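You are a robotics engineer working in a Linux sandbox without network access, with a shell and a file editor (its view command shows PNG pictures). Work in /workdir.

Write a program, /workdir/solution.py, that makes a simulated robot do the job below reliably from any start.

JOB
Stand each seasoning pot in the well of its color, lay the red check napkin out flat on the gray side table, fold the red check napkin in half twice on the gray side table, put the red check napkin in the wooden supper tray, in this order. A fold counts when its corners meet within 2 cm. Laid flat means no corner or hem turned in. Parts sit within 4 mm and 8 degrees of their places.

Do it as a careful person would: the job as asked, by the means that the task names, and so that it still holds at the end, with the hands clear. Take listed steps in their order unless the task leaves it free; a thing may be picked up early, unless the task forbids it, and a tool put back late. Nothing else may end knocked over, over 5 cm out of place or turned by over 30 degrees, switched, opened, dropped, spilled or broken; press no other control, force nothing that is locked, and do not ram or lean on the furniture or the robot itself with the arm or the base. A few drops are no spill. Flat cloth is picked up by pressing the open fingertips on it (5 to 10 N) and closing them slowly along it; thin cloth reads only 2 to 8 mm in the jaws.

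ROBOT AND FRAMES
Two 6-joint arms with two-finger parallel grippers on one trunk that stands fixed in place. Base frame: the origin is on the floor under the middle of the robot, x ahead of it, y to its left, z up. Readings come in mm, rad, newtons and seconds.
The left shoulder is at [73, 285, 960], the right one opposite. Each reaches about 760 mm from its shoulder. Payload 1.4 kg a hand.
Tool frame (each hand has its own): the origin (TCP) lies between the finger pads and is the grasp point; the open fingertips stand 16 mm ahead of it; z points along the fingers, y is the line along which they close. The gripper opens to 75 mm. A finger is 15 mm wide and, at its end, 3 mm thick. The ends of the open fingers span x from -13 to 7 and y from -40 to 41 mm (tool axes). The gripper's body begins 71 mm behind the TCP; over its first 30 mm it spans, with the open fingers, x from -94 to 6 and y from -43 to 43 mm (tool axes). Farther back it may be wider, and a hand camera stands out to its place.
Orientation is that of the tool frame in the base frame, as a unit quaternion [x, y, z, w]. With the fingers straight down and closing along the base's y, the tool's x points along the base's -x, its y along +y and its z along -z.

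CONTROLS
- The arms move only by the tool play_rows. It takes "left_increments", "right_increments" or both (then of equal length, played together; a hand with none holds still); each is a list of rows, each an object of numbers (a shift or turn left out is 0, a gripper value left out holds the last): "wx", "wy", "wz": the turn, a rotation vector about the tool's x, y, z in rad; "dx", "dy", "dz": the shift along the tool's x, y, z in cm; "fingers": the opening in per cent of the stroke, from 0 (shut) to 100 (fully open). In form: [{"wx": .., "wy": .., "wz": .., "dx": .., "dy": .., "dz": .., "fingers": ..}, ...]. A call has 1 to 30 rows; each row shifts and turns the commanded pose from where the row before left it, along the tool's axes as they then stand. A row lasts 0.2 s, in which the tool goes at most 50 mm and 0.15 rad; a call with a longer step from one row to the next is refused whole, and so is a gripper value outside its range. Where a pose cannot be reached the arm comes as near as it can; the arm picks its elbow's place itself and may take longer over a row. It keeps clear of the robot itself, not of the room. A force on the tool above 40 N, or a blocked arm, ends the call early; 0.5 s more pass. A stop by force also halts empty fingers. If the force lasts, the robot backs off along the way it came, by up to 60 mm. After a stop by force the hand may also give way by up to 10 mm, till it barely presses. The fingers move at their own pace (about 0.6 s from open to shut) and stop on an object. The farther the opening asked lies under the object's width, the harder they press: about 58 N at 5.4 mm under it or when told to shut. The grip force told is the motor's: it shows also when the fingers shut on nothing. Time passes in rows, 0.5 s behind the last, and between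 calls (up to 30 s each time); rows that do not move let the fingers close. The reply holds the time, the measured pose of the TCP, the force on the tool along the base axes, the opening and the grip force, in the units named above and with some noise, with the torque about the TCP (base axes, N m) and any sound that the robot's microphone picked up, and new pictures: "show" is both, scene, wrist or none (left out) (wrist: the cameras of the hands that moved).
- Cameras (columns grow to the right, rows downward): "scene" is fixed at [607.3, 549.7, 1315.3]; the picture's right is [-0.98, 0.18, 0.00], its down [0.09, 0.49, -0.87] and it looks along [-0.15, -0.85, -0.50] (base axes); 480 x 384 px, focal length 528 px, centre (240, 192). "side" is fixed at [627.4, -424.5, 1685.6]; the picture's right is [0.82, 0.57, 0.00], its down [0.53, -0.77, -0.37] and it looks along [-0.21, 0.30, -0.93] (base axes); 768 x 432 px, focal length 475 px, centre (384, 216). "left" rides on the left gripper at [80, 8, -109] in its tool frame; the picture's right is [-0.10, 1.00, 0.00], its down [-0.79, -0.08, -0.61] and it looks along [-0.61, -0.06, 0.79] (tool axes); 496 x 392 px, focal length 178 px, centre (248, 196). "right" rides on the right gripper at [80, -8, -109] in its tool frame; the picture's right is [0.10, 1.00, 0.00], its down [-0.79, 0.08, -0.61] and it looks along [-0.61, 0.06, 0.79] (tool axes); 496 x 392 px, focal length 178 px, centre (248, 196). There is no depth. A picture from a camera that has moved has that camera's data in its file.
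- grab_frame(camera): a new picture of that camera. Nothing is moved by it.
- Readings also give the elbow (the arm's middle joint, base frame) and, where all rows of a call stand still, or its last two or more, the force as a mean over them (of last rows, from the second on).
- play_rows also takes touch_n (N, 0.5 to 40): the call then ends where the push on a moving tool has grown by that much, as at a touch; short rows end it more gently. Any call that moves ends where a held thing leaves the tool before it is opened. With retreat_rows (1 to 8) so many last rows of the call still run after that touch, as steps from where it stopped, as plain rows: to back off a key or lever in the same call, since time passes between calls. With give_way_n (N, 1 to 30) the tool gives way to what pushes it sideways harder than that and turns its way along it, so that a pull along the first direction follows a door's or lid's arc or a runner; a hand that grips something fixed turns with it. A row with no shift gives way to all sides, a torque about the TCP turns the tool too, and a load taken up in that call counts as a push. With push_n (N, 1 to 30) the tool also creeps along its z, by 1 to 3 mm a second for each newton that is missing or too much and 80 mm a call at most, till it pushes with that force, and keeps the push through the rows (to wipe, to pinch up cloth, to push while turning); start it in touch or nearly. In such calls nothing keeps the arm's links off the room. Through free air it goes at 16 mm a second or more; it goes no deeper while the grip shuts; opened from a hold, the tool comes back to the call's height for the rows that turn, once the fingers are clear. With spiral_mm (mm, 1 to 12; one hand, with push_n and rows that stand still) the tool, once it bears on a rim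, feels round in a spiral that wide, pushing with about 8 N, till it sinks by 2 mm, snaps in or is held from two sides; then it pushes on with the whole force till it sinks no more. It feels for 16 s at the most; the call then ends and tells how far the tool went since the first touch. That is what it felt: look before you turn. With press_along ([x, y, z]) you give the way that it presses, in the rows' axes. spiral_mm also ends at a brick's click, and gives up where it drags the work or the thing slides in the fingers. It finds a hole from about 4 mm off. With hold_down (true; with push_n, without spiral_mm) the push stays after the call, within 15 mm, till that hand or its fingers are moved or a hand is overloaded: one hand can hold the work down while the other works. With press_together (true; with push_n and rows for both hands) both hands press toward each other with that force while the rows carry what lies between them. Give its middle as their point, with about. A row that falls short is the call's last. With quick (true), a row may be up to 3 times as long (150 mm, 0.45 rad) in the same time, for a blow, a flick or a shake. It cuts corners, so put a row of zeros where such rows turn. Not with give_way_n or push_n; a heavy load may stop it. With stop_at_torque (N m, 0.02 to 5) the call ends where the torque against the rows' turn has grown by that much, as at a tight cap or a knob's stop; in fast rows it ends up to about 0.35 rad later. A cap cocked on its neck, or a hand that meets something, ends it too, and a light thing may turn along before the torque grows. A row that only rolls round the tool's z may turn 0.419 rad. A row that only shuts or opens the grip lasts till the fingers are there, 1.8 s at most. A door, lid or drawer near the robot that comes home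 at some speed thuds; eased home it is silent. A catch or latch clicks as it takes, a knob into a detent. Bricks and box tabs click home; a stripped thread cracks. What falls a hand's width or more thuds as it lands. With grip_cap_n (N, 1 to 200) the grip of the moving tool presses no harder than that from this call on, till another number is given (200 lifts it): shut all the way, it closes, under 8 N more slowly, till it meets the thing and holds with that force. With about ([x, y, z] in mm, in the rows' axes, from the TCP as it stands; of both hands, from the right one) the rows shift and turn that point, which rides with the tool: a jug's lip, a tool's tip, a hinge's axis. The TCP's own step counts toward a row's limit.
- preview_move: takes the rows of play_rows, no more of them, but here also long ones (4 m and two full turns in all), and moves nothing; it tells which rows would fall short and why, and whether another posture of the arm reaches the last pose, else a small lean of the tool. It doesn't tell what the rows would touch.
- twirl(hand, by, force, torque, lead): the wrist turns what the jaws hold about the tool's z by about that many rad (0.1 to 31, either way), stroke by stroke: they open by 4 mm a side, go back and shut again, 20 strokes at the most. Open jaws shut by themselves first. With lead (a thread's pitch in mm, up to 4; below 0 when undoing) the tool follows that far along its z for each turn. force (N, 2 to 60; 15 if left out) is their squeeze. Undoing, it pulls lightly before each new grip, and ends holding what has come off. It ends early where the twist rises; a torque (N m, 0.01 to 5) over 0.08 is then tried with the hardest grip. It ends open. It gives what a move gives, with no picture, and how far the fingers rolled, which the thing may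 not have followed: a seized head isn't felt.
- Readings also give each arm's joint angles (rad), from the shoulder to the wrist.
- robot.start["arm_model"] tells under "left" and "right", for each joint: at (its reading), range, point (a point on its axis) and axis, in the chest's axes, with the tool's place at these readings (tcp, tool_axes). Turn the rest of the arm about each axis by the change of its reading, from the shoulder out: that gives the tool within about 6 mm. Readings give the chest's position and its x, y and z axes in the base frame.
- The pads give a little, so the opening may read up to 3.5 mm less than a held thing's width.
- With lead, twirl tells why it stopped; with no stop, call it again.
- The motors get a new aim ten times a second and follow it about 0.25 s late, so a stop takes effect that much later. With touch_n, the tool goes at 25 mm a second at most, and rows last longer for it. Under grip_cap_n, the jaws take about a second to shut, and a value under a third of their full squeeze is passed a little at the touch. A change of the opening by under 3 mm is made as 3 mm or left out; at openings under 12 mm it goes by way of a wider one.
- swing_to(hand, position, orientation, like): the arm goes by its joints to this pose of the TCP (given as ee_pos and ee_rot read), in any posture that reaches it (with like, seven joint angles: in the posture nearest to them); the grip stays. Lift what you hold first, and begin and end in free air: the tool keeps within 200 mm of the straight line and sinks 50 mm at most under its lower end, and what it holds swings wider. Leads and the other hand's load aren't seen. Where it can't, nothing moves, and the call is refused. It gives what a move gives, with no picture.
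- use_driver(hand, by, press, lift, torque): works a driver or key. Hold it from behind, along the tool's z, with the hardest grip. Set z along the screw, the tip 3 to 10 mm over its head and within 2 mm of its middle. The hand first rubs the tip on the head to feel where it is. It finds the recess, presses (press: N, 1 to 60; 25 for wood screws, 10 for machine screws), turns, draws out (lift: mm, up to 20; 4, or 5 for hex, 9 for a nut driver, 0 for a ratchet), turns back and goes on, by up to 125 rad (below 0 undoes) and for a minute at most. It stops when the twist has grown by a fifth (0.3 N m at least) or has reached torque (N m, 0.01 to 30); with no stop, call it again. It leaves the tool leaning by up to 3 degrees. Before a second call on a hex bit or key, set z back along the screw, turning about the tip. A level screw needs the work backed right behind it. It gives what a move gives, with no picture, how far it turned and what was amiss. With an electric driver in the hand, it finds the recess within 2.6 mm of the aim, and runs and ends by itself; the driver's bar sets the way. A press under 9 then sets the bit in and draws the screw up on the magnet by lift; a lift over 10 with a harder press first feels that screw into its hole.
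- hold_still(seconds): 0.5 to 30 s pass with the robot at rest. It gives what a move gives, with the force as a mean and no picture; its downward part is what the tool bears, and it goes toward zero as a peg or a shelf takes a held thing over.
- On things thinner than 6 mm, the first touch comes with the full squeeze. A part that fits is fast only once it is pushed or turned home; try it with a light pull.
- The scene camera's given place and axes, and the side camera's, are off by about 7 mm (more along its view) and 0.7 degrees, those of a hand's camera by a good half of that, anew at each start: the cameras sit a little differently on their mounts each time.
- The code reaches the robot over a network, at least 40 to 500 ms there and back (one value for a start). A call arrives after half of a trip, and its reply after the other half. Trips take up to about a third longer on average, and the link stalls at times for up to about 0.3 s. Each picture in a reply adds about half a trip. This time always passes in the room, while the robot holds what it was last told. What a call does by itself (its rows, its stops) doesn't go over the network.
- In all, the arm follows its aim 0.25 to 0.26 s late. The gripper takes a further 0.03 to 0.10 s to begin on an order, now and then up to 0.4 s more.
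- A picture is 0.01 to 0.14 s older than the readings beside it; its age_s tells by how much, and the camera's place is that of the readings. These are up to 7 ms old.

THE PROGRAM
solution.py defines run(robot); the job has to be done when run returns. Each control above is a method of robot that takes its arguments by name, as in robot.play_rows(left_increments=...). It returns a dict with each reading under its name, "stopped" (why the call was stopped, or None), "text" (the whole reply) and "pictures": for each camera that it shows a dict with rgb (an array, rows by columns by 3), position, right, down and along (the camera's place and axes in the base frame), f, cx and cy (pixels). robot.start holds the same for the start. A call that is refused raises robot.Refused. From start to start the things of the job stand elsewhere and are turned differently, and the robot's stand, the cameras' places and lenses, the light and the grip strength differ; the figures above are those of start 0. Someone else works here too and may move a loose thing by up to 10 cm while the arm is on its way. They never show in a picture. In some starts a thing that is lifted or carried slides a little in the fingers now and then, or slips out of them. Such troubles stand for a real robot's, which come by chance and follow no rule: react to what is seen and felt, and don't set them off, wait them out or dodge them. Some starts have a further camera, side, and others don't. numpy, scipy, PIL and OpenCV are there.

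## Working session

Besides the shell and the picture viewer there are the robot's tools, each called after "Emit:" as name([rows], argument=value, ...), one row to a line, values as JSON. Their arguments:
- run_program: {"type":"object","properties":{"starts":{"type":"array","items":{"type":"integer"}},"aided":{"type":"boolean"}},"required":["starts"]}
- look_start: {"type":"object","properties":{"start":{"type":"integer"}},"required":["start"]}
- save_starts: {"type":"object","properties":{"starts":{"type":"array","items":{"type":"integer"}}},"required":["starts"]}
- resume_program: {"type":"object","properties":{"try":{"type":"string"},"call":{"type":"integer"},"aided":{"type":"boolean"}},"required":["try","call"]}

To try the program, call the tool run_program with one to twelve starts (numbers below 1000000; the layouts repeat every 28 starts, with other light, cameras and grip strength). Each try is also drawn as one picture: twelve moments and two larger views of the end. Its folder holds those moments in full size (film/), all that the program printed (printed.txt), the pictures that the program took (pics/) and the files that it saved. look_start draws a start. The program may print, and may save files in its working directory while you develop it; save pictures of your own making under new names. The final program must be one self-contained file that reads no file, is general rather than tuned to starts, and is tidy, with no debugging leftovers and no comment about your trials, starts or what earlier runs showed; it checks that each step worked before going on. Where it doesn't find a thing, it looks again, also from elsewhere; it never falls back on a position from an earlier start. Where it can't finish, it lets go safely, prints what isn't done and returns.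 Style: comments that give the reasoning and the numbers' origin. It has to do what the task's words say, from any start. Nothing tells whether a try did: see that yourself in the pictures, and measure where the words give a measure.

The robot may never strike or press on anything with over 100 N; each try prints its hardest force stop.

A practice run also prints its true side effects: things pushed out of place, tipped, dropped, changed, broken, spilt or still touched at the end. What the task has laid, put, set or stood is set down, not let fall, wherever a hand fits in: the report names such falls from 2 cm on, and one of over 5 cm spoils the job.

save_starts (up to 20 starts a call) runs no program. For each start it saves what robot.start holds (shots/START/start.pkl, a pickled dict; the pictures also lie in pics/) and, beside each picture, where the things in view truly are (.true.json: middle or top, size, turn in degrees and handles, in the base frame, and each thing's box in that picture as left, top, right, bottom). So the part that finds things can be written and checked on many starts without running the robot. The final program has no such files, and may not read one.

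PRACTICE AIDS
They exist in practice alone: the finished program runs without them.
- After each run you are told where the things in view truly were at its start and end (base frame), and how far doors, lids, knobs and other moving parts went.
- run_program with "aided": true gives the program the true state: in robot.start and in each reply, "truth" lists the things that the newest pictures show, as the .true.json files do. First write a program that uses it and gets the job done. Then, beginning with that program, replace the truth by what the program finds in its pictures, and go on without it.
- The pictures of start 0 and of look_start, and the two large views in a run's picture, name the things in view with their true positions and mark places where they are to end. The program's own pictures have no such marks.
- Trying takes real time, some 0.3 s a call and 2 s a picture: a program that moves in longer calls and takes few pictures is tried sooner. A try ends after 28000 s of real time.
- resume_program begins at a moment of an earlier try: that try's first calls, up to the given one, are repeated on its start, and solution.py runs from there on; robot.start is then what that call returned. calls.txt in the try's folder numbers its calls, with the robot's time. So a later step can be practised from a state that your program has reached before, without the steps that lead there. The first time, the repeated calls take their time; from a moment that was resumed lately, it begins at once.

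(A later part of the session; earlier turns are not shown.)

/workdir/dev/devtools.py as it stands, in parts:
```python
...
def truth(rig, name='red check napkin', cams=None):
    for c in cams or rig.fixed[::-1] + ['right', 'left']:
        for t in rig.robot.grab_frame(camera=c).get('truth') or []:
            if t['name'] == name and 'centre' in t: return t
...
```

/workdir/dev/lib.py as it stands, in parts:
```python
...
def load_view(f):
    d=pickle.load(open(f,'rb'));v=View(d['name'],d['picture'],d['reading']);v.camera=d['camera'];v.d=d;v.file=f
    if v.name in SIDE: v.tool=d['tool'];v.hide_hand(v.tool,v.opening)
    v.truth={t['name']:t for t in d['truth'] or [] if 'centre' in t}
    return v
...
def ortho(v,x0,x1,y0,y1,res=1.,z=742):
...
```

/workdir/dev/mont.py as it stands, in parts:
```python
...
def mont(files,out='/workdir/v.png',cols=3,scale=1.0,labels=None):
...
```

```bash
cd /workdir; cat src/30_calib.py
```

```text
# ---------------------------------------------------------- self-calibration
def place(frame, points):
    """Points of a frame on the table (x, y, turn) in the base frame."""
    return np.asarray(points, float) @ rot_z(frame[2]).T + [frame[0], frame[1], 0]


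def gravity_moments(hand, q):
    """Rough moments (N m) of the arm's weight on shoulder, elbow and wrist, less their mid values."""
    p, R, joints = forward(hand, q)
    out = unit(np.r_[joints[0, :2] - arm_base(hand)[:2], 0])
    weights = np.array([joints[:2].mean(0), joints[1:3].mean(0), joints[2], p + R @ [-40, 0, -130]]) @ out
    newtons = np.array([12.0, 10, 4, 11])
    return np.array([newtons[k:] @ (weights[k:] - joints[j] @ out) for j, k in ((0, 0), (1, 1), (2, 3))]) / 1e3 - [9, 5, 0]


def tray_outline(eye):
    """Edges between wood and anything else as seen from `eye`, all in the tray's frame:
    points, tangents, and the direction away from the wood. The four rings come first."""
    a = np.linspace(0, 2 * np.pi, 28, endpoint=False)
    out = np.c_[np.cos(a), np.sin(a), 0 * a]
    parts = [(well + RING_RADIUS * out, np.cross(UP, out), -out) for well in WELLS]
    for axis in (0, 1):
        for sign in (-1, 1):
            n, t = sign * np.eye(3)[axis], np.eye(3)[1 - axis]
            # A wall that faces the camera shows its foot against the table, any other its rim.
            z = TABLE_Z if eye @ n > TRAY_HALF[axis] else TRAY_RIM_Z
            s = np.linspace(-1, 1, 24)[:, None] * (TRAY_HALF[1 - axis] - 4)
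            parts.append((n * TRAY_HALF[axis] + s * t + z * UP, np.tile(t, (24, 1)), np.tile(n, (24, 1))))
    return [np.vstack(x) for x in zip(*parts)]


def tray_template(step):
    """Grid points in the tray's frame, weighted +1 where wood should be and less than 0 around."""
    grid = np.mgrid[-176:177:step, -144:145:step].reshape(2, -1).T.astype(float)
    in_ring = np.linalg.norm(grid[:, None] - WELLS[:, :2], axis=2).min(1) < RING_RADIUS
    weight = np.where((abs(grid) < TRAY_HALF).all(1), np.where(in_ring, -0.3, 1), -1)
    return np.c_[grid, np.full(len(grid), 757.0)], weight


class Calibration:
    """An iterated Kalman filter for what the readings do not tell.

    The wrists are off by degrees, through fixed offsets of the joints and through sag, so the
    hands stray from their readings the more they leave their home posture. Every picture of
    the tray, whose shape is known, refines those errors, the cameras' mounts and the tray's
    place together. Pictures of the fingertips tie each camera to its hand.
    """

    # Spreads before any picture. An arm has 6 joint offsets (rad), 3 sags (rad per N m), its
    # camera's turn (rad) and shift (mm) on the mount, and shifts of its base and tool (mm).
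    ARM = ([0.008] * 3 + [0.05, 0.04, 0.05] + [0.001, 0.002, 0.005]
           + [0.007] * 3 + [4] * 3 + [3] * 3 + [2, 1, 3])
    FIXED = [0.012] * 3 + [8] * 3
    TRAY = [25, 25, 0.05]
    PLAY = np.radians([0.15, 0.15, 0.15, 0.25, 0.25, 0.25])   # of the joints, anew in each picture

    def __init__(self, tray, cameras):
        self.slots, spread = {}, list(self.TRAY)
        for name in cameras:
            part = self.ARM if name in SIDE else self.FIXED
            self.slots[name] = np.arange(len(spread), len(spread) + len(part))
            spread += part
        self.spread = np.array(spread)
        self.state = np.r_[tray, np.zeros(len(spread) - 3)]
        self.cov = np.eye(len(spread))   # in units of self.spread

    @property
    def tray(self):
        return self.state[:3]

    def joint_error(self, hand, q, state=None):
        x = (self.state if state is None else state)[self.slots[hand]]
        return x[:6] + np.r_[0, x[6:9] * gravity_moments(hand, q), 0, 0]

    def shift(self, hand, R, state=None):
        """What is left of the TCP's error after the joints' share, which counts from home."""
        x = (self.state if state is None else state)[self.slots[hand]]
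        strayed = forward(hand, HOME_JOINTS + x[:6])[0] - forward(hand, HOME_JOINTS)[0]
        return x[15:18] + R @ x[18:21] - strayed

    def true_tool(self, hand, q, read, state=None, play=0.0):
        p0, R0, _ = forward(hand, q)
        p1, R1, _ = forward(hand, q + self.joint_error(hand, q, state) + play)
        return read[0] + p1 - p0 + self.shift(hand, R1, state), R1 @ R0.T @ read[1]

    def read_joints(self, hand, pose):
        """The joint readings at which the hand truly has this pose, or None."""
        q = inverse(hand, pose[0] - self.shift(hand, pose[1]), pose[1])
        return None if q is None else q - self.joint_error(hand, q)

    def pose_view(self, view, state=None, play=0.0):
        state = self.state if state is None else state
        x = state[self.slots[view.name]]
        p, R, f, centre = view.told
        if view.name in SIDE:
            view.tool = tp, tR = self.true_tool(view.name, view.joints, view.read, state, play)
            rp, rR = view.read
            view.camera = (tp + tR @ (rR.T @ (p - rp) + x[12:15]), tR @ rot(x[9:12]) @ rR.T @ R, f, centre)
        else:
            view.camera = (p + x[3:], rot(x[:3]) @ R, f, centre)

    def _solve(self, name, residual, noise, guess, robust=np.inf):
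        """Gauss-Newton steps on state and joint play (both in units of their spreads, counted
        from the present state). Returns them, their covariance and the last residuals."""
        n = len(self.state)
        prior = np.eye(n + 6)
        prior[:n, :n] = np.linalg.inv(self.cov)
        active = np.r_[0:3, self.slots[name], n:n + 6 * (name in SIDE)]

        def evaluate(y):
            return residual(self.state + y[:n] * self.spread, y[n:] * self.PLAY)

        y = guess.copy()
        for _ in range(2):
            r = evaluate(y)
            J = np.zeros((len(r), n + 6))
            for i in active:
                J[:, i] = (evaluate(y + 1e-3 * np.eye(n + 6)[i]) - r) * 1e3
            w = 1 / (1 + (r / robust) ** 2) / noise ** 2
            info = J.T @ (J * w[:, None]) + prior
            y -= np.linalg.solve(info, J.T @ (w * r) + prior @ y)
        return y, np.linalg.inv(info)[:n, :n], evaluate(y)

    def _accept(self, y, cov):
        self.state = self.state + y[:len(self.state)] * self.spread
        self.cov = cov

    def observe(self, name, residual, noise):
        """Take in a direct measurement; `residual` is a function of state and joint play."""
        self._accept(*self._solve(name, residual, noise, np.zeros(len(self.state) + 6))[:2])

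    def loosen_tray(self, mm):
        """Allow for the tray having slid by about this much."""
        self.cov[:3, :3] += np.diag((np.array([mm, mm, mm / 300]) / self.spread[:3]) ** 2)

    def see_fingertips(self, views):
        """The fingers stay put in a hand's pictures while the background changes, so the brightest
        of several pictures shows their dark tips crisply."""
        view = views[-1]
        bright = np.max([v.image.mean(2) for v in views], axis=0)
        tips = np.array([[5.8, y, 15.5] for y in (-39.0, 39.0)])
        found = []
        for u, v in project(view.told, view.read[0] + tips @ view.read[1].T).astype(int):
            patch = cv2.resize(bright[v - 16:v + 24, u - 20:u + 20], None, fx=4, fy=4)
            dark = patch < (np.percentile(patch[-30:], 15) + np.median(patch[:30])) / 2
            _, labels, stats, _ = cv2.connectedComponentsWithStats(dark.astype(np.uint8))
            rows, cols = np.nonzero(labels == 1 + stats[1:, 4].argmax())
            found.append([u - 20 + (cols[rows < rows.min() + 6].mean() + 0.5) / 4, v - 16 + rows.min() / 4])

        def residual(state, play):
            self.pose_view(view, state)
            return (view.project(view.tool[0] + tips @ view.tool[1].T) - found).ravel()

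        if abs(residual(self.state, 0)).max() < 15:
            self.observe(view.name, residual, 0.5)

    def _coarse_turn(self, view):
        """The turn of the camera that lays the tray's shape best on the wood in the picture."""
        points, weight = tray_template(8)
        points = place(self.tray, points)
        wood = cv2.GaussianBlur(view.wood, (0, 0), 1.5) * view.free
        p, R, f, centre = view.camera
        turns = np.radians(np.mgrid[-9:9.1:1.5, -9:9.1:1.5, -6:6.1:3].reshape(3, -1).T)
        score = [sample(wood, project((p, R @ rot(t), f, centre), points)) @ weight - 1500 * t @ t for t in turns]
        return R @ rot(turns[np.argmax(score)])

    def see_tray(self, view, rough=False):
        """Fit the tray's outline and rings. On success the filter and view.camera are refined."""
        n = len(self.state)
        y, tray = np.zeros(n + 6), self.tray
        self.pose_view(view)
        if rough:
            view.camera = (view.camera[0], self._coarse_turn(view)) + view.camera[2:]
        for reach in (10, 6, 3, 2) if rough else (5, 3, 2):
            eye = rot_z(-tray[2]) @ (view.camera[0] - at(tray, 0))
            points, tangents, outward = tray_outline(eye)
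            turn = rot_z(tray[2]).T
            uv, normal = view.normals(place(tray, points), tangents @ turn, outward @ turn)
            edge, found = view.edges(view.wood, uv, normal, reach)
            # A search that is wider than a ring would catch the wrong side of it.
            ring_size = np.ptp(uv[:112].reshape(4, 28, 2), axis=1).min(1).repeat(28)
            found[:112] &= ring_size > 4 * reach
            # Wood is grainy and shaded towards its edges, which makes it look a little smaller.
            edge += np.repeat([0.15, 0.55, 0.45], [84, 28, 96])[:, None] * normal
            if found.sum() < 30:
                self.pose_view(view)
                return False

            def residual(state, play):
                self.pose_view(view, state, play)
                return ((view.project(place(state, points[found])) - edge[found]) * normal[found]).sum(1)

            # Errors of neighbouring edge points go together, so each counts for little.
            y, cov, r = self._solve(view.name, residual, 0.75 * reach, y, 0.3 * reach if reach < 10 else 30)
            tray = self.tray + y[:3] * self.spread[:3]
        visible = sample(view.free, uv) > 0.99
        visible[:112] &= ring_size > 4 * reach
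        surprise = y[:n] @ np.linalg.solve(self.cov, y[:n]) + y[n:] @ y[n:]
        view.stats = (int(found.sum()), int(visible.sum()), int((abs(r) < 1).sum()), round(float(np.median(abs(r))), 2), round(surprise))
        if (abs(r) < 1).sum() < 0.55 * visible.sum() or surprise > 60:
            self.pose_view(view)
            return False
        self._accept(y, cov)
        return True


def find_tray(views):
    """The tray's rough place (x, y, turn), from the wood that all pictures show on the table's level."""
    step = 8
    grid = np.stack(np.mgrid[0:1000:step, -1000:1000:step], -1)
    points = np.concatenate([grid, np.full(grid.shape[:2] + (1,), 757)], -1)
    # The fixed cameras know their places better than the hands do.
    wood = sum(sample(v.wood, v.project(points)) * (0.3 if v.name in SIDE else 1) for v in views)
    weight = tray_template(step)[1].reshape(45, 37).astype(np.float32)
    best = (0, None)
    for turn in range(-20, 21, 4):
        kernel = cv2.warpAffine(np.pad(weight, 8), cv2.getRotationMatrix2D((26, 30), turn, 1), (53, 61))
        score = cv2.filter2D(wood.astype(np.float32), -1, kernel, borderType=cv2.BORDER_CONSTANT)
        i = np.unravel_index(score.argmax(), score.shape)
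        if score[i] > best[0]:
            best = (score[i], np.r_[grid[i], np.radians(turn)])
    # A third of the tray's 1000 grid points must have shown wood.
    return best[1] if best[0] > 300 else None
```

```bash
cd /workdir; cat src/50_potsight.py src/55_pots.py
```

```text
# --------------------------------------------------------------- seeing pots
COLOURS = ("green", "red", "black", "white")   # of the wells, from the tray's right to its left
# A cap is a dome of this radius and rise, with seven holes in its top. Places of pots are
# those of the dome's base, CAP_HEIGHT above the foot.
CAP_RADIUS, CAP_RISE, CAP_HEIGHT, HOLE_RING = 15.5, 6.5, 50.5, 4.8


class Map:
    """A picture laid out on a level plane: brightness and chroma (as logs) on a grid in x and y."""

    def __init__(self, view, low, high, z, step):
        self.low, self.step, self.view, self.z = np.array(low[:2], float), step, view, z
        self.xy = np.stack(np.meshgrid(np.arange(low[0], high[0], step), np.arange(low[1], high[1], step),
                                       indexing="ij"), -1)
        uv = view.project(np.concatenate([self.xy, np.full(self.xy.shape[:2] + (1,), z)], -1))
        self.rgb = sample(view.image, uv)
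        self.seen = (sample(view.free, uv) > 0.99).astype(np.float32)
        gray = np.median(view.image[view.free > 0].mean(1))
        self.features = np.dstack([np.log(np.maximum(self.rgb.mean(2), 1) / gray), *chroma(self.rgb)])

    def read(self, layer, xy):
        return sample(layer, ((xy - self.low) / self.step + 0.5)[..., ::-1])

    def mean(self, layer, radius):
        n = 2 * int(radius / self.step) + 1
        disc = cv2.getStructuringElement(cv2.MORPH_ELLIPSE, (n, n)).astype(np.float32)
        return cv2.filter2D(layer, -1, disc / disc.sum())

    def lean(self, xy):
        """How far the line of sight to these points goes sideways for each mm that it rises."""
        return (self.view.camera[0][:2] - xy) / (self.view.camera[0][2] - self.z)

    def open_sides(self, xy, out):
        """Which directions from a cap at xy show the background; the others show the pot's body."""
        lean = self.lean(xy)
        return (lean @ out.T < 0.08 + 0.25 * np.linalg.norm(lean, axis=-1, keepdims=True)).astype(np.float32)

    def dome(self, xy, out):
        """The points, counted from xy, where the outline of a cap there has these normals."""
        lean = self.lean(xy)[..., None, :] * CAP_RISE
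        along = (lean * out).sum(-1, keepdims=True)
        return (CAP_RADIUS ** 2 * out + along * lean) / np.hypot(CAP_RADIUS, along)


def circle(count):
    a = np.linspace(0, 2 * np.pi, count, endpoint=False)
    return np.c_[np.cos(a), np.sin(a)]


def stands_out(colour, inside, outside):
    """How far features differ from others in the way that a pot of this colour does."""
    d = inside - outside
    return np.hypot(d[..., 1], d[..., 2]) + {"white": 1.5, "black": -1.0}.get(colour, 0) * d[..., 0]


def pot_coloured(colour, features):
    """The caps measure u = -0.6 (green), 1.0 (red) and 0 (the others); the black one is 0.7
    darker than the table, the white one 0.6 brighter, but no brighter than that in the shade."""
    bright, u, v = np.moveaxis(features, -1, 0)
    if colour == "green":
        return ramp(u, -0.15, -0.3)
    if colour == "red":
        return ramp(u, 0.5, 0.7) * ramp(v, 0.4, 0.25)
    return ramp(abs(u), 0.16, 0.1) * (ramp(bright, -0.4, -0.2) if colour == "white" else ramp(bright, -0.15, -0.35))


def cap_scores(plane, colour):
    """For each point of a map at cap height: how much it looks like the middle of such a cap
    (0 to 1), and whether that could be told."""
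    # The napkin has checks in two of the colours, but none is as large as a cap.
    pure = ramp(plane.mean(pot_coloured(colour, plane.features), 14), 0.5, 0.75 if colour == "black" else 0.85)
    if colour == "black":
        # A shadow may be as dark, but it has neither holes nor a gleam.
        bright = cv2.GaussianBlur(plane.features[..., 0], (0, 0), 0.8 / plane.step)
        speckle = plane.mean((bright - cv2.GaussianBlur(bright, (0, 0), 3 / plane.step)) ** 2, 9)
        pure *= ramp(speckle, 0.02 ** 2, 0.055 ** 2)
    inside, around = plane.mean(plane.features, 11), plane.mean(plane.features, 3)
    out = circle(16)
    rim = plane.xy[:, :, None] + plane.dome(plane.xy, out) + 6 * out
    weight = plane.open_sides(plane.xy, out) * (plane.read(plane.mean(plane.seen, 3), rim) > 0.9)
    contrast = ramp(stands_out(colour, inside[:, :, None], plane.read(around, rim)), 0.1, 0.35)
    told = (plane.mean(plane.seen, 11) > 0.9) & (weight.sum(2) >= 5)
    return pure * ((contrast * weight).sum(2) / (weight.sum(2) + 1e-6)) ** 2 * told, told


def fit_holes(view, colour, guess):
    """The middle of a black or white cap near `guess` by its seven holes, or None."""
    plane = Map(view, guess - 28, guess + 28, guess[2] + CAP_RISE, 0.5)

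    def dots(layer):
        return cv2.GaussianBlur(layer, (0, 0), 1.0) - cv2.GaussianBlur(layer, (0, 0), 3.5)

    grid = np.stack(np.mgrid[-7.5:7.6:0.5, -7.5:7.6:0.5], -1)[:, :, None]
    picture = dots(plane.features[..., 0] * (1 if colour == "black" else -1))
    disc = (np.linalg.norm(grid[:, :, 0], axis=2) < 7.6).astype(np.float32)
    score = 0
    for turn in range(6):
        holes = np.vstack([[0, 0], HOLE_RING * circle(36)[turn::6]])
        pattern = dots(np.exp(-0.5 * ((grid - holes) ** 2).sum(3)).sum(2).astype(np.float32))
        score = np.maximum(score, np.nan_to_num(cv2.matchTemplate(picture, pattern, cv2.TM_CCOEFF_NORMED, mask=disc)))
    if score.max() < 0.68:   # holes correlate by 0.8 or more, grain and edges by 0.6 at most
        return None
    return at(plane.xy[15:-15, 15:-15][score > 0.9 * score.max()].mean(0), guess[2])


def fit_outline(view, colour, guess):
    """The middle of the cap near `guess` by the side of its outline that stands free, or None."""
    plane = Map(view, guess - 55, guess + 55, guess[2], 1.0)
    score = cap_scores(plane, colour)[0] * (np.linalg.norm(plane.xy - guess[:2], axis=2) < 20)
    if score.max() < 0.45:
        return None
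    centre = plane.xy[score > 0.9 * score.max()].mean(0)
    out, radii = circle(48), np.arange(-7, 7.1, 0.5)
    for _ in range(4):
        rim = plane.dome(centre, out)
        rays = centre + rim + radii[:, None, None] * out
        line = plane.read(cv2.GaussianBlur(plane.features, (0, 0), 0.8), rays.swapaxes(0, 1))
        step = stands_out(colour, line[:, :-4], line[:, 4:])
        step = np.maximum(step - 0.5 * step.max(1, keepdims=True), 0) * (step.max(1, keepdims=True) > 0.08)
        use = (plane.open_sides(centre, out) > 0) & (plane.read(plane.seen, rays[:-6]).min(0) > 0.9) & step.any(1)
        if use.sum() < 12:
            return None
        miss = (step @ radii[2:-2])[use] / step[use].sum(1)
        shift = np.zeros(2)
        for _ in range(5):
            w = 1 / (1 + (miss - out[use] @ shift) ** 2)
            shift = np.linalg.solve(out[use].T @ (out[use] * w[:, None]) + 0.1 * np.eye(2), out[use].T @ (w * miss))
        centre = centre + shift
    return at(centre, guess[2]) if w.mean() > 0.5 else None


def steepness(view, point):
    return unit(view.camera[0] - point)[2]


def fit_cap(view, colour, guess):
    """Gray outlines get lost among shadows, but there the holes show well, unless seen very flatly."""
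    by_holes = colour in ("black", "white") and steepness(view, guess) > 0.6
    return (fit_holes if by_holes else fit_outline)(view, colour, guess)


def find_pots(views, tray, colours):
    """Where pots stand on the table: the views have to show a cap at the same place,
    and a close fit in one of them has to bear it out."""
    corners = place(tray, [[-260, WALLS[1], 0], [WALLS[0], 495, 0]])
    planes = [Map(view, corners[0], corners[1], TABLE_Z + CAP_HEIGHT, 2.0) for view in views]
    xy = planes[0].xy
    on_table = (abs((xy - tray[:2]) @ rot_z(tray[2])[:2, :2]) > TRAY_HALF + 8).any(2)
    found = {}
    for colour in colours:
        scores, told = np.array([cap_scores(plane, colour) for plane in planes]).swapaxes(0, 1)
        near = np.array([cv2.dilate(s, np.ones((5, 5))) for s in scores]) * told
        score = (scores + near).sum(0) / (2 * told.sum(0) + 2) * on_table
        for _ in range(8):
            i = np.unravel_index(score.argmax(), score.shape)
            if score[i] < 0.3:
                break
            guess = at(xy[i], planes[0].z)
            fits = [fit_cap(view, colour, guess) for view, sees in zip(views, told)
                    if sees[i] and steepness(view, guess) > 0.6]
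            if any(fit is not None for fit in fits):
                found[colour] = np.median([fit for fit in fits if fit is not None], axis=0)
                break
            score[np.linalg.norm(xy - xy[i], axis=2) < 20] = 0
    return found


# -------------------------------------------------------------- seating pots
POT_HAND = "right"   # the tray and all places where pots stand are within its reach
GRIP_DEPTH = 6.0     # of the TCP under the cap's dome: the fingertips stay above the tray's rim
CARRY_Z = 817.0      # of a carried pot's foot: over the other pots (802) and the heaped napkin


def well_top(rig, colour):
    """Where the cap of a seated pot is."""
    return place(rig.cal.tray, at(WELLS[COLOURS.index(colour)], TRAY_FLOOR_Z + CAP_HEIGHT))


def survey_pots(rig, colours, height):
    """Look over the whole free table for these pots."""
    spots = ((-200, -50, -15), (-190, 90, 0), (-180, 230, 15), (-150, 370, 35), (-30, 340, 30), (-40, 210, 15))
    poses = [rig.vantage(POT_HAND, place(rig.room, [x, y, TABLE_Z + CAP_HEIGHT]), height, heading, 5)
             for x, y, heading in spots]
    rig.grip({POT_HAND: 75})
    views = [rig.look_from(POT_HAND, pose) for pose in poses[::-1] if pose]
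    for colour in colours:
        rig.pots.pop(colour, None)
    rig.pots.update(find_pots(views, rig.cal.tray, colours))


def plan_pot(rig, colour):
    """How to hold a pot: a merit and the hand's orientations at the pot and at its well. Both have
    the same lean, so that the pot stays upright. Upright fingers are the most exact, but beside
    the wall only a hand that leans towards it has room. None if there is no room at all."""
    plans = []
    for lean in range(0, 49, 8):
        ends = []
        for top, opening, enough in ((rig.pots[colour], 52, 18), (well_top(rig, colour), 44, 9)):
            options = [(-99, 0)]
            for heading in range(-120, 121, 15):
                poses = [(top + (z - GRIP_DEPTH) * UP, aim(heading, lean)) for z in (0, 25, 77)]
                if min(rig.slack(POT_HAND, pose) for pose in poses[::2]) > 0.1:
                    gap = min(rig.clearance(POT_HAND, pose, opening, colour) for pose in poses)
                    options.append((min(gap, enough) - abs(heading) / 90, heading))
            ends.append(max(options))
        if min(ends)[0] > 2:
            plans.append((ends[0][0] + ends[1][0] - lean / 16, aim(ends[0][1], lean), aim(ends[1][1], lean)))
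    return max(plans, key=lambda plan: plan[0], default=None)


def holds_pot(rig):
    return 28 < rig.opening(POT_HAND) < 38   # a pot reads 33


def pick_pot(rig, colour, R):
    """Take the pot by its cap and lift it. Returns where its foot is in the tool frame, or None."""
    top = rig.pots[colour]
    rig.travel(POT_HAND, (top + (77 - GRIP_DEPTH) * UP, R), opening=52)
    # Look from close by: that is more exact, and the pot may have been moved meanwhile.
    fits = []
    for height in (71, 45):
        rig.go({POT_HAND: [(top + height * UP, R)]})
        fits.append(fit_cap(rig.look(POT_HAND), colour, top))
        top = top if fits[-1] is None else fits[-1]
    if all(fit is None for fit in fits):
        rig.rise([POT_HAND], 40)
        return None
    rig.pots[colour] = top
    rig.go({POT_HAND: [(top + 30 * UP, R)]})
    rig.settle(POT_HAND, (top + 30 * UP, R), 1.5)
    if not rig.move({POT_HAND: [(rig.goal(POT_HAND)[0] - (30 + GRIP_DEPTH) * UP, R)]}, step=12):
        rig.grip({POT_HAND: 0}, grip_cap_n=35)
    if not holds_pot(rig):
        rig.grip({POT_HAND: 52})
        rig.rise([POT_HAND], 77, step=20)
        return None
    p, R = rig.tool(POT_HAND)
    foot = R.T @ (at(top, TABLE_Z) - p) * [1, 0, 1]   # the closing fingers have centred it
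    del rig.pots[colour]
    rig.move({POT_HAND: [(rig.goal(POT_HAND)[0] + (CARRY_Z - TABLE_Z) * UP, R)]}, step=15)
    return foot


def look_at_tray(rig, hand):
    """Fit the tray in a new picture of this hand. It is light and may have slid, and leaving
    it some freedom also takes up what the hand strays in just this posture."""
    view = rig.look(hand)
    if holds_pot(rig):
        view.hide(view.tool[0] + np.array([[x, y, z] for x in (-22, 22) for y in (-22, 22) for z in (-50, 15)]))
    rig.cal.loosen_tray(3)
    if not rig.cal.see_tray(view):
        LOG('   tray not fitted', getattr(view, 'stats', None))
        rig.cal.loosen_tray(20)
        rig.cal.see_tray(view, rough=True)
    return view


def let_pot_go(rig):
    """Open just enough to clear the neighbours, and rise."""
    rig.grip({POT_HAND: 44})
    rig.rise([POT_HAND], 75, step=15)


def put_pot(rig, colour, R, foot, origin):
    """Carry the held pot to its well and seat it. If it won't go in, stand it where it was."""
    def pose(z):
        return at(well_top(rig, colour), z) - R @ foot, R

    def foot_z():
        p, R = rig.tool(POT_HAND)
        return (p + R @ foot)[2]

    def sink(mm):
        rig.move({POT_HAND: [(rig.goal(POT_HAND)[0] - mm * UP, R)]}, step=5)
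        LOG('   foot', round(foot_z(), 1), rig.reading['right_ft_force'])

    rig.travel(POT_HAND, pose(CARRY_Z), step=25)
    for feel_round in (False, True):
        look_at_tray(rig, POT_HAND)
        if not holds_pot(rig) or rig.move({POT_HAND: [pose(RING_Z + 7)]}, step=12):
            break
        rig.settle(POT_HAND, pose(RING_Z + 7))
        DEBUG_HOVER(rig, colour, pose(RING_Z + 7), foot)
        # The arm gives by about 1 mm for each newton, so a pot that meets the ring bears lightly.
        sink(15)
        if foot_z() < RING_Z - 2.5:
            sink(foot_z() - TRAY_FLOOR_Z)
        elif feel_round:
            rig.press(POT_HAND, [{}] * 6, 6, spiral_mm=7)
        if holds_pot(rig) and foot_z() < RING_Z - 7:   # the well is 17 deep
            let_pot_go(rig)
            return True
        rig.rise([POT_HAND], CARRY_Z - foot_z(), step=15)
    if holds_pot(rig):
        rig.travel(POT_HAND, (origin[0] + (CARRY_Z - TABLE_Z) * UP, origin[1]), step=25)
        rig.move({POT_HAND: [(origin[0] + 20 * UP, origin[1])]}, step=12)
        rig.press(POT_HAND, [{}] * 12, 4)
        let_pot_go(rig)
    return False


def unseated_pots(rig):
    """The colours whose cap does not show over its well, seen from two sides if need be."""
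    missing = list(COLOURS)
    for heading in (0, -25):
        pose = rig.vantage(POT_HAND, place(rig.cal.tray, [WELLS[0, 0], 0, 800]), 910, heading, 0)
        if missing and pose:
            rig.travel(POT_HAND, pose, opening=75)
            view = look_at_tray(rig, POT_HAND)
            fits = {colour: fit_cap(view, colour, well_top(rig, colour)) for colour in missing}
            LOG('check', {c: None if f is None else (f - well_top(rig, c))[:2].round(1).tolist() for c, f in fits.items()})
            missing = [colour for colour, fit in fits.items()
                       if fit is None or np.linalg.norm(fit - well_top(rig, colour)) > 5]
    return missing


def seat_pots(rig):
    todo, lost = list(COLOURS), True
    for attempt in range(12):
        if not todo:
            todo = unseated_pots(rig)
            if not todo:
                return
            lost = True
        if lost:
            survey_pots(rig, todo, 930 - 20 * (attempt % 3))
            LOG('survey', {c: p[:2].round().tolist() for c, p in rig.pots.items() if c in todo})
        plans = [(plan_pot(rig, colour), colour) for colour in todo if colour in rig.pots]
        # The pot with most room goes first, which makes room for the others.
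        plans = sorted((plan for plan in plans if plan[0]), key=lambda plan: -plan[0][0])
        lost = True
        if plans:
            (_, R_pot, R_well), colour = plans[0]
            LOG('plan', colour, [ANGLES(R) for R in (R_pot, R_well)])
            foot = pick_pot(rig, colour, R_pot)
            origin = (rig.goal(POT_HAND)[0] - (CARRY_Z - TABLE_Z) * UP, R_pot)
            if foot is not None and put_pot(rig, colour, R_well, foot, origin):
                todo.remove(colour)
                rig.pots[colour], lost = well_top(rig, colour), False
            LOG('done', colour, foot is not None, not lost, rig.reading['t'])
    raise Trouble("not seated: the " + ", ".join(todo) + " pot")
```

```bash
cd /workdir; cat dev/devtools.py dev/e6.py dev/build.py dev/cloth0.py dev/e3.py dev/lib.py dev/t8.py
```

```text
# ---- development only
import pickle, time, os, json
np.set_printoptions(precision=1, suppress=True, linewidth=170)
T0 = time.time()
def truth(rig, name='red check napkin', cams=None):
    for c in cams or rig.fixed[::-1] + ['right', 'left']:
        for t in rig.robot.grab_frame(camera=c).get('truth') or []:
            if t['name'] == name and 'centre' in t: return t
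def nap(rig, tag='', cams=None):
    t = truth(rig, cams=cams)
    if t is None: print('   NAP', tag, None); return
    print('   NAP', tag, np.array(t['own_corners']).astype(int).tolist(), t.get('lies_open'), t.get('top_z'), 't', rig.reading['t'], 'real', round(time.time() - T0))
    return np.array(t['own_corners'], float)
def st(rig, h, tag=''):
    print('  ', tag, h, rig.tool(h)[0], 'F', rig.reading[h + '_ft_force'], 'w', rig.opening(h), rig.reading['stopped'] and rig.reading['stopped'][:70])
def key(robot): return str(np.round(robot.start['pictures']['scene']['position'] if 'scene' in robot.start.get('pictures', {}) else robot.grab_frame(camera='scene')['pictures']['scene']['position']).astype(int).tolist()).replace(' ', '')
def save_cal(rig): pickle.dump((rig.cal.state, rig.cal.cov, rig.fixed), open('cal.pkl', 'wb'))
import re
START = int(re.search(r'start(\d+)', os.getcwd()).group(1))
def dev_rig(robot):
    if robot.start['t'] == 0:
        rig = Rig(robot); rig.calibrate(); save_cal(rig)
        pickle.dump((rig.cal.state, rig.cal.cov, rig.fixed), open(f'/workdir/cache/{START}.pkl', 'wb'))
        return rig
    state, cov, fixed = pickle.load(open(f'/workdir/cache/{START}.pkl', 'rb'))
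    robot.start['pictures'] = {n: None for n in fixed}
    rig = Rig(robot); rig.cal.state, rig.cal.cov = state, cov; rig.room = rig.cal.tray.copy()
    return rig
def lean_pose(rig, h, p, heading, lean=0, up=0):
    for l in range(lean, 90, 3):
        R = aim(heading, l)
        if min(rig.slack(h, (p, R)), rig.slack(h, (p + UP * up, R))) > 0.05: return np.array(p, float), R
    raise Trouble('no reach')
def pinch(rig, h, p, heading, lean=10, opening=50, force=6):
    p, R = lean_pose(rig, h, p, heading, lean, 50)
    print('lean', np.degrees(np.arccos(-R[2, 2])))
    p = p - R @ [6, 0, 16]; p[2] = max(p[2], 740 - (R @ [6, 0, 16])[2])
    rig.travel(h, lean_pose(rig, h, at(p - R[:, 2] * 60, 870), heading, lean), opening=opening)
    rig.go({h: [(at(p, 795), R)]})
    rig.go({h: [(p + UP * 6, R)]}, step=10); st(rig, h, 'near')
    down = (-rig.tool(h)[1][2]).tolist()
    rig.play({h: [{}] * 6}, push_n=force, press_along=down); st(rig, h, 'press'); print('   tip z', tipz(rig, h), rig.reading['text'].split('chest axes')[-1][60:])
    rig.look(h)
    rig.play({h: [{'fingers': f} for f in np.linspace(opening / .75, 0, 5)[1:]]}, push_n=force, press_along=down); st(rig, h, 'shut')
def tipz(rig, h):
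    p, R = rig.tool(h)
    return np.array([(p + finger_hull(s, rig.opening(h)) @ R.T)[:, 2].min() for s in (1, -1)])
_look = Rig.look
_n = [0]
def _dev_look(self, name):
    g = self.robot.grab_frame(camera=name)
    view = View(name, g['pictures'][name], self.reading)
    self.cal.pose_view(view)
    if name in SIDE: view.hide_hand(view.tool, view.opening)
    _n[0] += 1; LAST_TRUTH[0] = g.get('truth')
    os.makedirs('views', exist_ok=True)
    pickle.dump(dict(name=name, picture=g['pictures'][name], reading={k: v for k, v in self.reading.items() if k not in ('pictures', 'truth', 'arm_model')}, camera=view.camera, tool=getattr(view, 'tool', None),
                     tools={h: self.tool(h) for h in SIDE}, truth=g.get('truth'), tray=self.cal.tray.copy()), open(f'views/{_n[0]:03d}_{name}.pkl', 'wb'))
    return view
Rig.look = _dev_look
_logf = open('log.txt', 'a')
def LOG(*a): print(*a, file=_logf, flush=True)
def ANGLES(R):
    d = R @ [0, 1, 0]; return int(round(np.degrees(np.arctan2(-d[0], d[1])))), int(round(np.degrees(np.arccos(-R[2, 2]))))
def DEBUG_HOVER(rig, colour, hover, foot):
    v = rig.look('right'); T = {t['name']: t for t in LAST_TRUTH[0] or [] if 'centre' in t}
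    if colour + ' seasoning pot' in T and 'wooden supper tray' in T:
        W = np.array(T['wooden supper tray']['centre'][:2]) + WELLS[COLOURS.index(colour), :2]; P = T[colour + ' seasoning pot']
        p, R = rig.tool('right')
        LOG('hover', colour, 'true off', np.array(P['centre']) - at(W, 797.5), 'tilt', P['tilt'], 'tray', rig.cal.tray[:2] - T['wooden supper tray']['centre'][:2])
LAST_TRUTH = [None]
_play = Rig.play
def _dev_play(self, rows, **o):
    r = _play(self, rows, **o)
    if r: LOG('   STOP', list(rows), r[:90], self.reading['t'])
    snd = [l for l in self.reading['text'].split('\n') if 'sound' in l or 'heard' in l or 'thud' in l]
    if snd: LOG('   SOUND', snd, self.reading['t'])
    return r
Rig.play = _dev_play
def run(robot):
    rig = dev_rig(robot)
    try: seat_pots(rig)
    finally: LOG('end', rig.reading['t'], round(time.time() - T0))
    rig.park('right'); rig.grip({'right': 75}, grip_cap_n=200)
    pickle.dump((rig.cal.state, rig.cal.cov, rig.fixed), open(f'/workdir/cache/{START}.pkl', 'wb'))
import glob,sys
files=sorted(glob.glob('/workdir/src/[0-8]*.py'))+(sys.argv[1:] or ['/workdir/src/90_run.py'])
open('/workdir/solution.py','w').write(''.join(open(f).read() for f in files))


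# ---- cloth experiments
TIP = np.array([6.0, 0, 16])
def tip(rig, h):
    p, R = rig.tool(h); return p + R @ TIP
def tip_pose(rig, h, point, heading, lean=10, up=0):
    for l in range(lean, 90, 3):
        R = aim(heading, l); p = np.asarray(point, float) - R @ TIP
        if min(rig.slack(h, (p, R)), rig.slack(h, (p + UP * up, R))) > 0.05: return p, R
    raise Trouble(f'no reach {h} {point} {heading}')
def radial(h, p):
    d = np.asarray(p, float)[:2] - arm_base(h)[:2]; return np.degrees(np.arctan2(d[1], d[0]))
def wrap(a): return (a + 180) % 360 - 180
def pinch_plan(rig, h, point, axis, tol=25):
    best = None
    for d in np.linspace(-tol, tol, 5):
        for hd in (axis + d, axis + d + 180):
            hd = wrap(hd)
            for l in range(0, 48, 4):
                R = aim(hd, l); p = point - R @ TIP
                if min(rig.slack(h, (p, R)), rig.slack(h, (p + UP * 60, R))) > 0.08 and rig.clearance(h, (p, R), 50) > 10:
                    c = abs(d) + 0.5 * abs(l - 15) + 0.15 * abs(wrap(hd - radial(h, point)))
                    if best is None or c < best[0]: best = c, hd, l
    if best is None: raise Trouble('no pinch pose')
    return best[1:]
def press_close(rig, hands, opening, force=6, n=3):
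    for h in hands:
        down = (-rig.tool(h)[1][2]).tolist()
        rig.play({h: [{}] * 5 + [{'fingers': f} for f in np.linspace(opening / .75, 0, n + 1)[1:]]}, push_n=force, press_along=down)
        print('   pinched', h, tip(rig, h), tipz(rig, h), 'w', rig.opening(h), 't', rig.reading['t'])
def pinch2(rig, h, point, axis, tol=25, opening=45, force=6, look=False, n=3):
    point = at(point, 743)
    hd, l = pinch_plan(rig, h, point, axis, tol); print('   pinch', h, point, round(axis), 'heading', round(hd), 'lean', l)
    R = aim(hd, l); p = point - R @ TIP
    rig.travel(h, tip_pose(rig, h, at(point - R[:, 2] * 40, 850), hd, l), opening=opening)
    rig.go({h: [(p + UP * 60, R)]})
    rig.go({h: [(p + UP * 6, R)]}, step=15)
    if look: rig.look(h)
    press_close(rig, [h], opening, force, n)
    if look: rig.look(h)
    rig.go({h: [(rig.goal(h)[0] + UP * 25, R)]}, step=10)
    return rig.opening(h)
def red_mask(view, box, res=2., z=742):
    X, Y = np.meshgrid(np.arange(box[0], box[1], res), np.arange(box[2], box[3], res), indexing='ij')
    uv = view.project(np.stack([X, Y, 0 * X + z], -1)); u, v = chroma(sample(view.image, uv))
    m = ((u > .22) & (v < .25) & (sample(view.free, uv) > .9)).astype(np.uint8)
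    m = cv2.morphologyEx(m, cv2.MORPH_CLOSE, cv2.getStructuringElement(cv2.MORPH_ELLIPSE, (11, 11)))
    return np.stack([X, Y], -1)[m > 0]
def bisector(view, c):
    P = red_mask(view, (c[0] - 45, c[0] + 45, c[1] - 45, c[1] + 45), z=745) - c[:2]
    d = P[np.linalg.norm(P, axis=1) < 40].mean(0); return np.degrees(np.arctan2(d[1], d[0]))
def dirn(a): return np.array([np.cos(np.radians(a)), np.sin(np.radians(a)), 0])
def both(rig, pts, heads=(-35, 35), lean=20, **kw):
    """pts: list of (x, y, z, gap) for the fingertips"""
    rig.go({h: [tip_pose(rig, h, [x, y + SIDE[h] * g / 2, z], hd, lean) for x, y, z, g in pts] for h, hd in zip(('left', 'right'), heads)}, **kw)
def gap(rig): return np.linalg.norm(tip(rig, 'left') - tip(rig, 'right'))
def stretch(rig, x, y, z, g, gmax=390):
    while g < gmax:
        g += 15; both(rig, [(x, y, z, g)], step=10)
        print('    g', g, round(gap(rig), 1), rig.reading['left_ft_force'], rig.reading['right_ft_force'], rig.opening('left'), rig.opening('right'))
        if g - gap(rig) > 12: break
    return gap(rig)
def top(rig, tag=''):
    c = nap(rig, tag, cams=['scene', 'side', 'left', 'right']); [rig.look(n) for n in rig.fixed]; return c
def run(robot):
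    rig = dev_rig(robot); tx, ty = rig.cal.tray[:2]
    c = nap(rig)
    for h, i in (('right', 2), ('left', 3)):
        v = rig.look_from(h, rig.vantage(h, c[i], 880, radial(h, c[i]), 0))
        a = bisector(v, c[i])
        pinch2(rig, h, c[i] + dirn(a) * 26, a, look=True); nap(rig, h)
    y = ty + 310
    both(rig, [(tx + 20, y, 900, 190), (tx + 30, y, 1030, 190)], step=20); top(rig)
    g = stretch(rig, tx + 30, y, 1030, 190) - 5; top(rig)
    both(rig, [(tx + 90, y, 1020, g), (tx - 20, y, 950, g), (tx - 170, y, 780, g), (tx - 200, y, 750, g)], step=15); top(rig)
    rig.grip({'left': 40, 'right': 40})
    rig.go({h: [(rig.goal(h)[0] + [-20, 0, 100], rig.goal(h)[1])] for h in SIDE}, step=20)
    rig.park('left'); c = top(rig)
    rig.look_from('right', rig.vantage('right', c.mean(0), 980, 25, 0)); rig.park('right'); top(rig)
import glob,pickle,sys,json
sys.path.insert(0,'/workdir/dev')
for _f in sorted(glob.glob('/workdir/src/[0-8]*.py')): exec(compile(open(_f).read(),_f,'exec'))
np.set_printoptions(precision=2,suppress=True,linewidth=170)
from mont import mont
def truth_of(i):
    th={}
    for f in glob.glob(f'/workdir/shots/{i}/pics/*.true.json'):
        for t in json.load(open(f))['things']: th[t['name']+('_top' if 'top' in t else '')]=t
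    return th
def load_view(f):
    d=pickle.load(open(f,'rb'));v=View(d['name'],d['picture'],d['reading']);v.camera=d['camera'];v.d=d;v.file=f
    if v.name in SIDE: v.tool=d['tool'];v.hide_hand(v.tool,v.opening)
    v.truth={t['name']:t for t in d['truth'] or [] if 'centre' in t}
    return v
def bgr(im): return np.clip(im[...,::-1],0,255).astype(np.uint8)
def ortho(v,x0,x1,y0,y1,res=1.,z=742):
    X,Y=np.meshgrid(np.arange(x1,x0,-res),np.arange(y1,y0,-res),indexing='ij')
    im=bgr(sample(v.image,v.project(np.stack([X,Y,0*X+z],-1)))*1.3).copy()
    for x in range(int(x0)//50*50+50,int(x1),50):
        for y in range(int(y0)//50*50+50,int(y1),50): cv2.circle(im,(int((y1-y)/res),int((x1-x)/res)),1,(255,255,0),-1)
        cv2.putText(im,str(x),(0,int((x1-x)/res)),0,.35,(255,255,0))
    for y in range(int(y0)//50*50+50,int(y1),50): cv2.putText(im,str(y),(int((y1-y)/res)-10,im.shape[0]-3),0,.35,(255,255,0))
    n=v.truth.get('red check napkin')
    if n:
        for i,c in enumerate(n['own_corners']):
            c=v.on_plane(v.project(np.array(c,float)),z);cv2.putText(im,str(i),(int((y1-c[1])/res)+3,int((x1-c[0])/res)),0,.4,(0,255,0));cv2.circle(im,(int((y1-c[1])/res),int((x1-c[0])/res)),2,(0,255,0),-1)
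    return im
from lib import *
fs=sorted(glob.glob(sys.argv[1]+'/views/*.pkl'));sel=[int(a) for a in sys.argv[3].split(',')];box=eval(sys.argv[2])
V=[load_view(fs[i]) for i in sel]
mont([ortho(v,*box) for v in V],cols=min(3,len(V)),labels=[v.file[-14:-4] for v in V])
```

```bash
cd /workdir; for s in 14 40 53; do echo == $s; cat runs/017_start$s/log.txt | cut -c1-170; done
```

```text
== 14
survey {'green': [379.0, -144.0], 'red': [337.0, -552.0], 'black': [339.0, -349.0], 'white': [335.0, -478.0]}
plan green [(0, 0), (0, 0)]
hover green true off [ 1.2  0.5 -1.5] tilt 1 tray [ 1.4 -3. ]
   foot 753.9 [-0.2, 0.0, 0.3]
   foot 747.0 [-4.1, 2.2, 5.1]
done green True True 73.4
plan black [(0, 0), (0, 0)]
hover black true off [ 1.2 -0.2 -1.5] tilt 0 tray [ 0.3 -3.8]
   foot 754.7 [0.0, -0.3, -0.3]
   foot 746.5 [1.2, 0.1, 3.1]
done black True True 95.8
plan white [(-15, 0), (45, 0)]
done white False False 101.3
survey {'red': [337.0, -552.0], 'white': [336.0, -407.0]}
plan white [(0, 0), (45, 0)]
hover white true off [ 1.2 -0.5 -0.5] tilt 0 tray [-0.  -3.5]
   foot 753.4 [0.2, 0.1, 0.9]
   foot 746.0 [0.2, 0.6, 2.1]
done white True True 137.4
plan red [(-75, 48), (0, 48)]
hover red true off [-4.8  1.2 -0.5] tilt 1 tray [-0.2 -1.6]
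   foot 755.8 [0.2, -0.4, 0.7]
   foot 745.7 [0.2, -0.7, 2.0]
done red True True 163.2
check {'green': [1.8, 0.4], 'red': [-1.3, -0.1], 'black': [1.0, 0.2], 'white': [0.5, 1.0]}
end 165.4 207
== 40
survey {'green': [477.0, -208.0], 'red': [308.0, -454.0], 'black': [332.0, -209.0], 'white': [352.0, -391.0]}
plan green [(0, 0), (0, 0)]
hover green true off [ 1.2  0.5 -0.5] tilt 1 tray [ 3.5 -3.6]
   foot 754.2 [0.6, 0.9, 0.1]
   foot 744.8 [-1.2, 1.0, 2.0]
done green True True 62.2
plan black [(0, 0), (0, 0)]
done black False False 74.7
survey {'red': [308.0, -454.0], 'black': [327.0, -261.0], 'white': [352.0, -393.0]}
plan black [(0, 0), (0, 0)]
hover black true off [ 1.2  0.8 -1.5] tilt 1 tray [ 3.1 -2.6]
   foot 754.2 [0.3, 0.9, 0.1]
   foot 746.4 [-1.3, 1.1, 5.6]
done black True True 106.6
plan white [(-45, 0), (45, 0)]
hover white true off [  1.2  -0.5 -11.5] tilt 1 tray [ 4.4 -1.4]
   foot 756.1 [-1.5, -0.6, 7.4]
   foot 753.0 [0.7, 1.9, 23.6]
done white True True 128.4
plan red [(0, 8), (90, 8)]
hover red true off [-0.8  1.2 -2.5] tilt 1 tray [ 2.  -2.7]
   foot 755.0 [-0.5, -0.5, 0.3]
   foot 748.0 [-0.2, -0.1, 10.4]
done red True True 152.9
check {'green': [1.4, 0.2], 'red': [-0.9, 0.9], 'black': [0.2, 0.2], 'white': [0.8, -0.7]}
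end 156.1 207
== 53
survey {'green': [384.0, -436.0], 'red': [384.0, -530.0], 'black': [497.0, -279.0], 'white': [428.0, -248.0]}
plan red [(0, 0), (0, 0)]
hover red true off [-0.8  1.2 -0.5] tilt 0 tray [ 1.7 -3.8]
   foot 755.4 [-2.8, 1.5, -0.6]
   foot 746.1 [6.3, -2.2, 1.9]
done red True True 63.1
plan black [(0, 0), (45, 0)]
hover black true off [ 2.2  0.8 -0.5] tilt 2 tray [ 3.5 -2.3]
   foot 757.1 [-0.4, -0.5, 2.0]
   foot 746.0 [4.0, -0.4, 5.6]
done black True True 84.4
plan white [(0, 0), (45, 0)]
done white False False 89.6
survey {'green': [384.0, -436.0], 'white': [451.0, -181.0]}
plan white [(0, 0), (45, 0)]
hover white true off [2.2 0.5 0.5] tilt 1 tray [ 3.9 -0.9]
   foot 754.5 [0.2, -0.1, 0.0]
   foot 745.2 [0.0, -0.9, 3.3]
done white True True 121.5
plan green [(0, 16), (15, 16)]
hover green true off [  1.2   0.5 -22.5] tilt 1 tray [ 3.1 -3.5]
   foot 765.0 [0.0, -0.5, 19.6]
hover green true off [  0.2   1.5 -22.5] tilt 1 tray [ 2.2 -3.4]
   foot 764.9 [-3.4, 2.5, 16.1]
done green True False 171.8
survey {'green': [379.0, -434.0]}
plan green [(0, 8), (15, 8)]
hover green true off [ 1.2  0.5 -1.5] tilt 0 tray [ 2.4 -4.1]
   foot 753.3 [-2.8, 2.0, -0.2]
   foot 747.1 [3.9, -3.0, 6.2]
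done green True True 201.9
check {'green': [1.5, 0.2], 'red': [-0.2, -0.9], 'black': [0.8, 1.0], 'white': [0.8, 0.8]}
end 203.1 284
```

```bash
cd /workdir; cat dev/mont.py; ls runs/017_start2 runs/017_start2/views | head -60; python3 - <<'E'
import sys; sys.path.insert(0,'dev')
from lib import *
ims=[];lab=[]
for s in (2,7,14,27,33,40,44,53):
    fs=sorted(glob.glob(f'runs/017_start{s}/views/*.pkl'))
    v=load_view(fs[11]); n=v.truth.get('red check napkin'); c=np.array(n['centre'])
    print(s,n['own_corners'],n['lies_open'],n['top_z'], n.get('size'))
    ims.append(ortho(v,c[0]-170,c[0]+170,c[1]-190,c[1]+190,1.,755));lab.append(str(s))
mont(ims,cols=4,labels=lab)
E
```

```text
import sys,cv2,numpy as np,os
def mont(files,out='/workdir/v.png',cols=3,scale=1.0,labels=None):
    ims=[cv2.imread(f) if isinstance(f,str) else f for f in files]
    ims=[cv2.resize(i,None,fx=scale,fy=scale,interpolation=cv2.INTER_CUBIC if scale>1 else cv2.INTER_AREA) for i in ims]
    H=max(i.shape[0] for i in ims);W=max(i.shape[1] for i in ims)
    rows=(len(ims)+cols-1)//cols
    o=np.zeros((rows*H,min(cols,len(ims))*W,3),np.uint8)
    for k,i in enumerate(ims):
        i=i.copy()
        lab=labels[k] if labels else (os.path.basename(files[k])[:-4] if isinstance(files[k],str) else str(k))
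        cv2.putText(i,str(lab),(4,16),0,0.55,(0,255,255),2)
        o[k//cols*H:k//cols*H+i.shape[0],k%cols*W:k%cols*W+i.shape[1]]=i
    cv2.imwrite(out,o)
if __name__=='__main__':
    mont(sys.argv[3:],cols=int(sys.argv[1]),scale=float(sys.argv[2]))
runs/017_start2:
cal.pkl
calls.txt
film
film.png
log.txt
pics
printed.txt
solution.py
views

runs/017_start2/views:
001_right.pkl
002_right.pkl
003_right.pkl
004_right.pkl
005_right.pkl
006_left.pkl
007_left.pkl
008_left.pkl
009_left.pkl
010_left.pkl
011_right.pkl
012_right.pkl
013_right.pkl
014_right.pkl
015_right.pkl
016_right.pkl
017_right.pkl
018_right.pkl
019_right.pkl
020_right.pkl
021_right.pkl
022_right.pkl
023_right.pkl
024_right.pkl
025_right.pkl
026_right.pkl
027_right.pkl
028_right.pkl
029_right.pkl
030_right.pkl
031_right.pkl
032_right.pkl
033_right.pkl
2 [[503.0, -40.0, 743.0], [545.0, -116.0, 741.0], [611.0, -105.0, 741.0], [561.0, 63.0, 741.0]] 0.21 790.0 None
7 [[446.0, -130.0, 741.0], [469.0, -227.0, 741.0], [569.0, -169.0, 741.0], [537.0, -32.0, 741.0]] 0.22 803.0 None
14 [[501.0, -68.0, 741.0], [528.0, -169.0, 741.0], [662.0, -115.0, 741.0], [571.0, 34.0, 765.0]] 0.28 800.0 None
27 [[479.0, -21.0, 743.0], [506.0, -101.0, 741.0], [567.0, -91.0, 757.0], [534.0, 101.0, 744.0]] 0.2 794.0 None
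33 [[421.0, -47.0, 745.0], [481.0, -111.0, 741.0], [541.0, -50.0, 766.0], [486.0, 98.0, 741.0]] 0.23 799.0 None
40 [[417.0, -82.0, 745.0], [471.0, -143.0, 741.0], [514.0, -113.0, 741.0], [456.0, 76.0, 753.0]] 0.21 799.0 None
44 [[518.0, -10.0, 741.0], [530.0, -112.0, 741.0], [640.0, -59.0, 743.0], [567.0, 106.0, 741.0]] 0.24 809.0 None
53 [[499.0, -199.0, 746.0], [566.0, -252.0, 741.0], [621.0, -195.0, 741.0], [548.0, -50.0, 741.0]] 0.23 797.0 None
```

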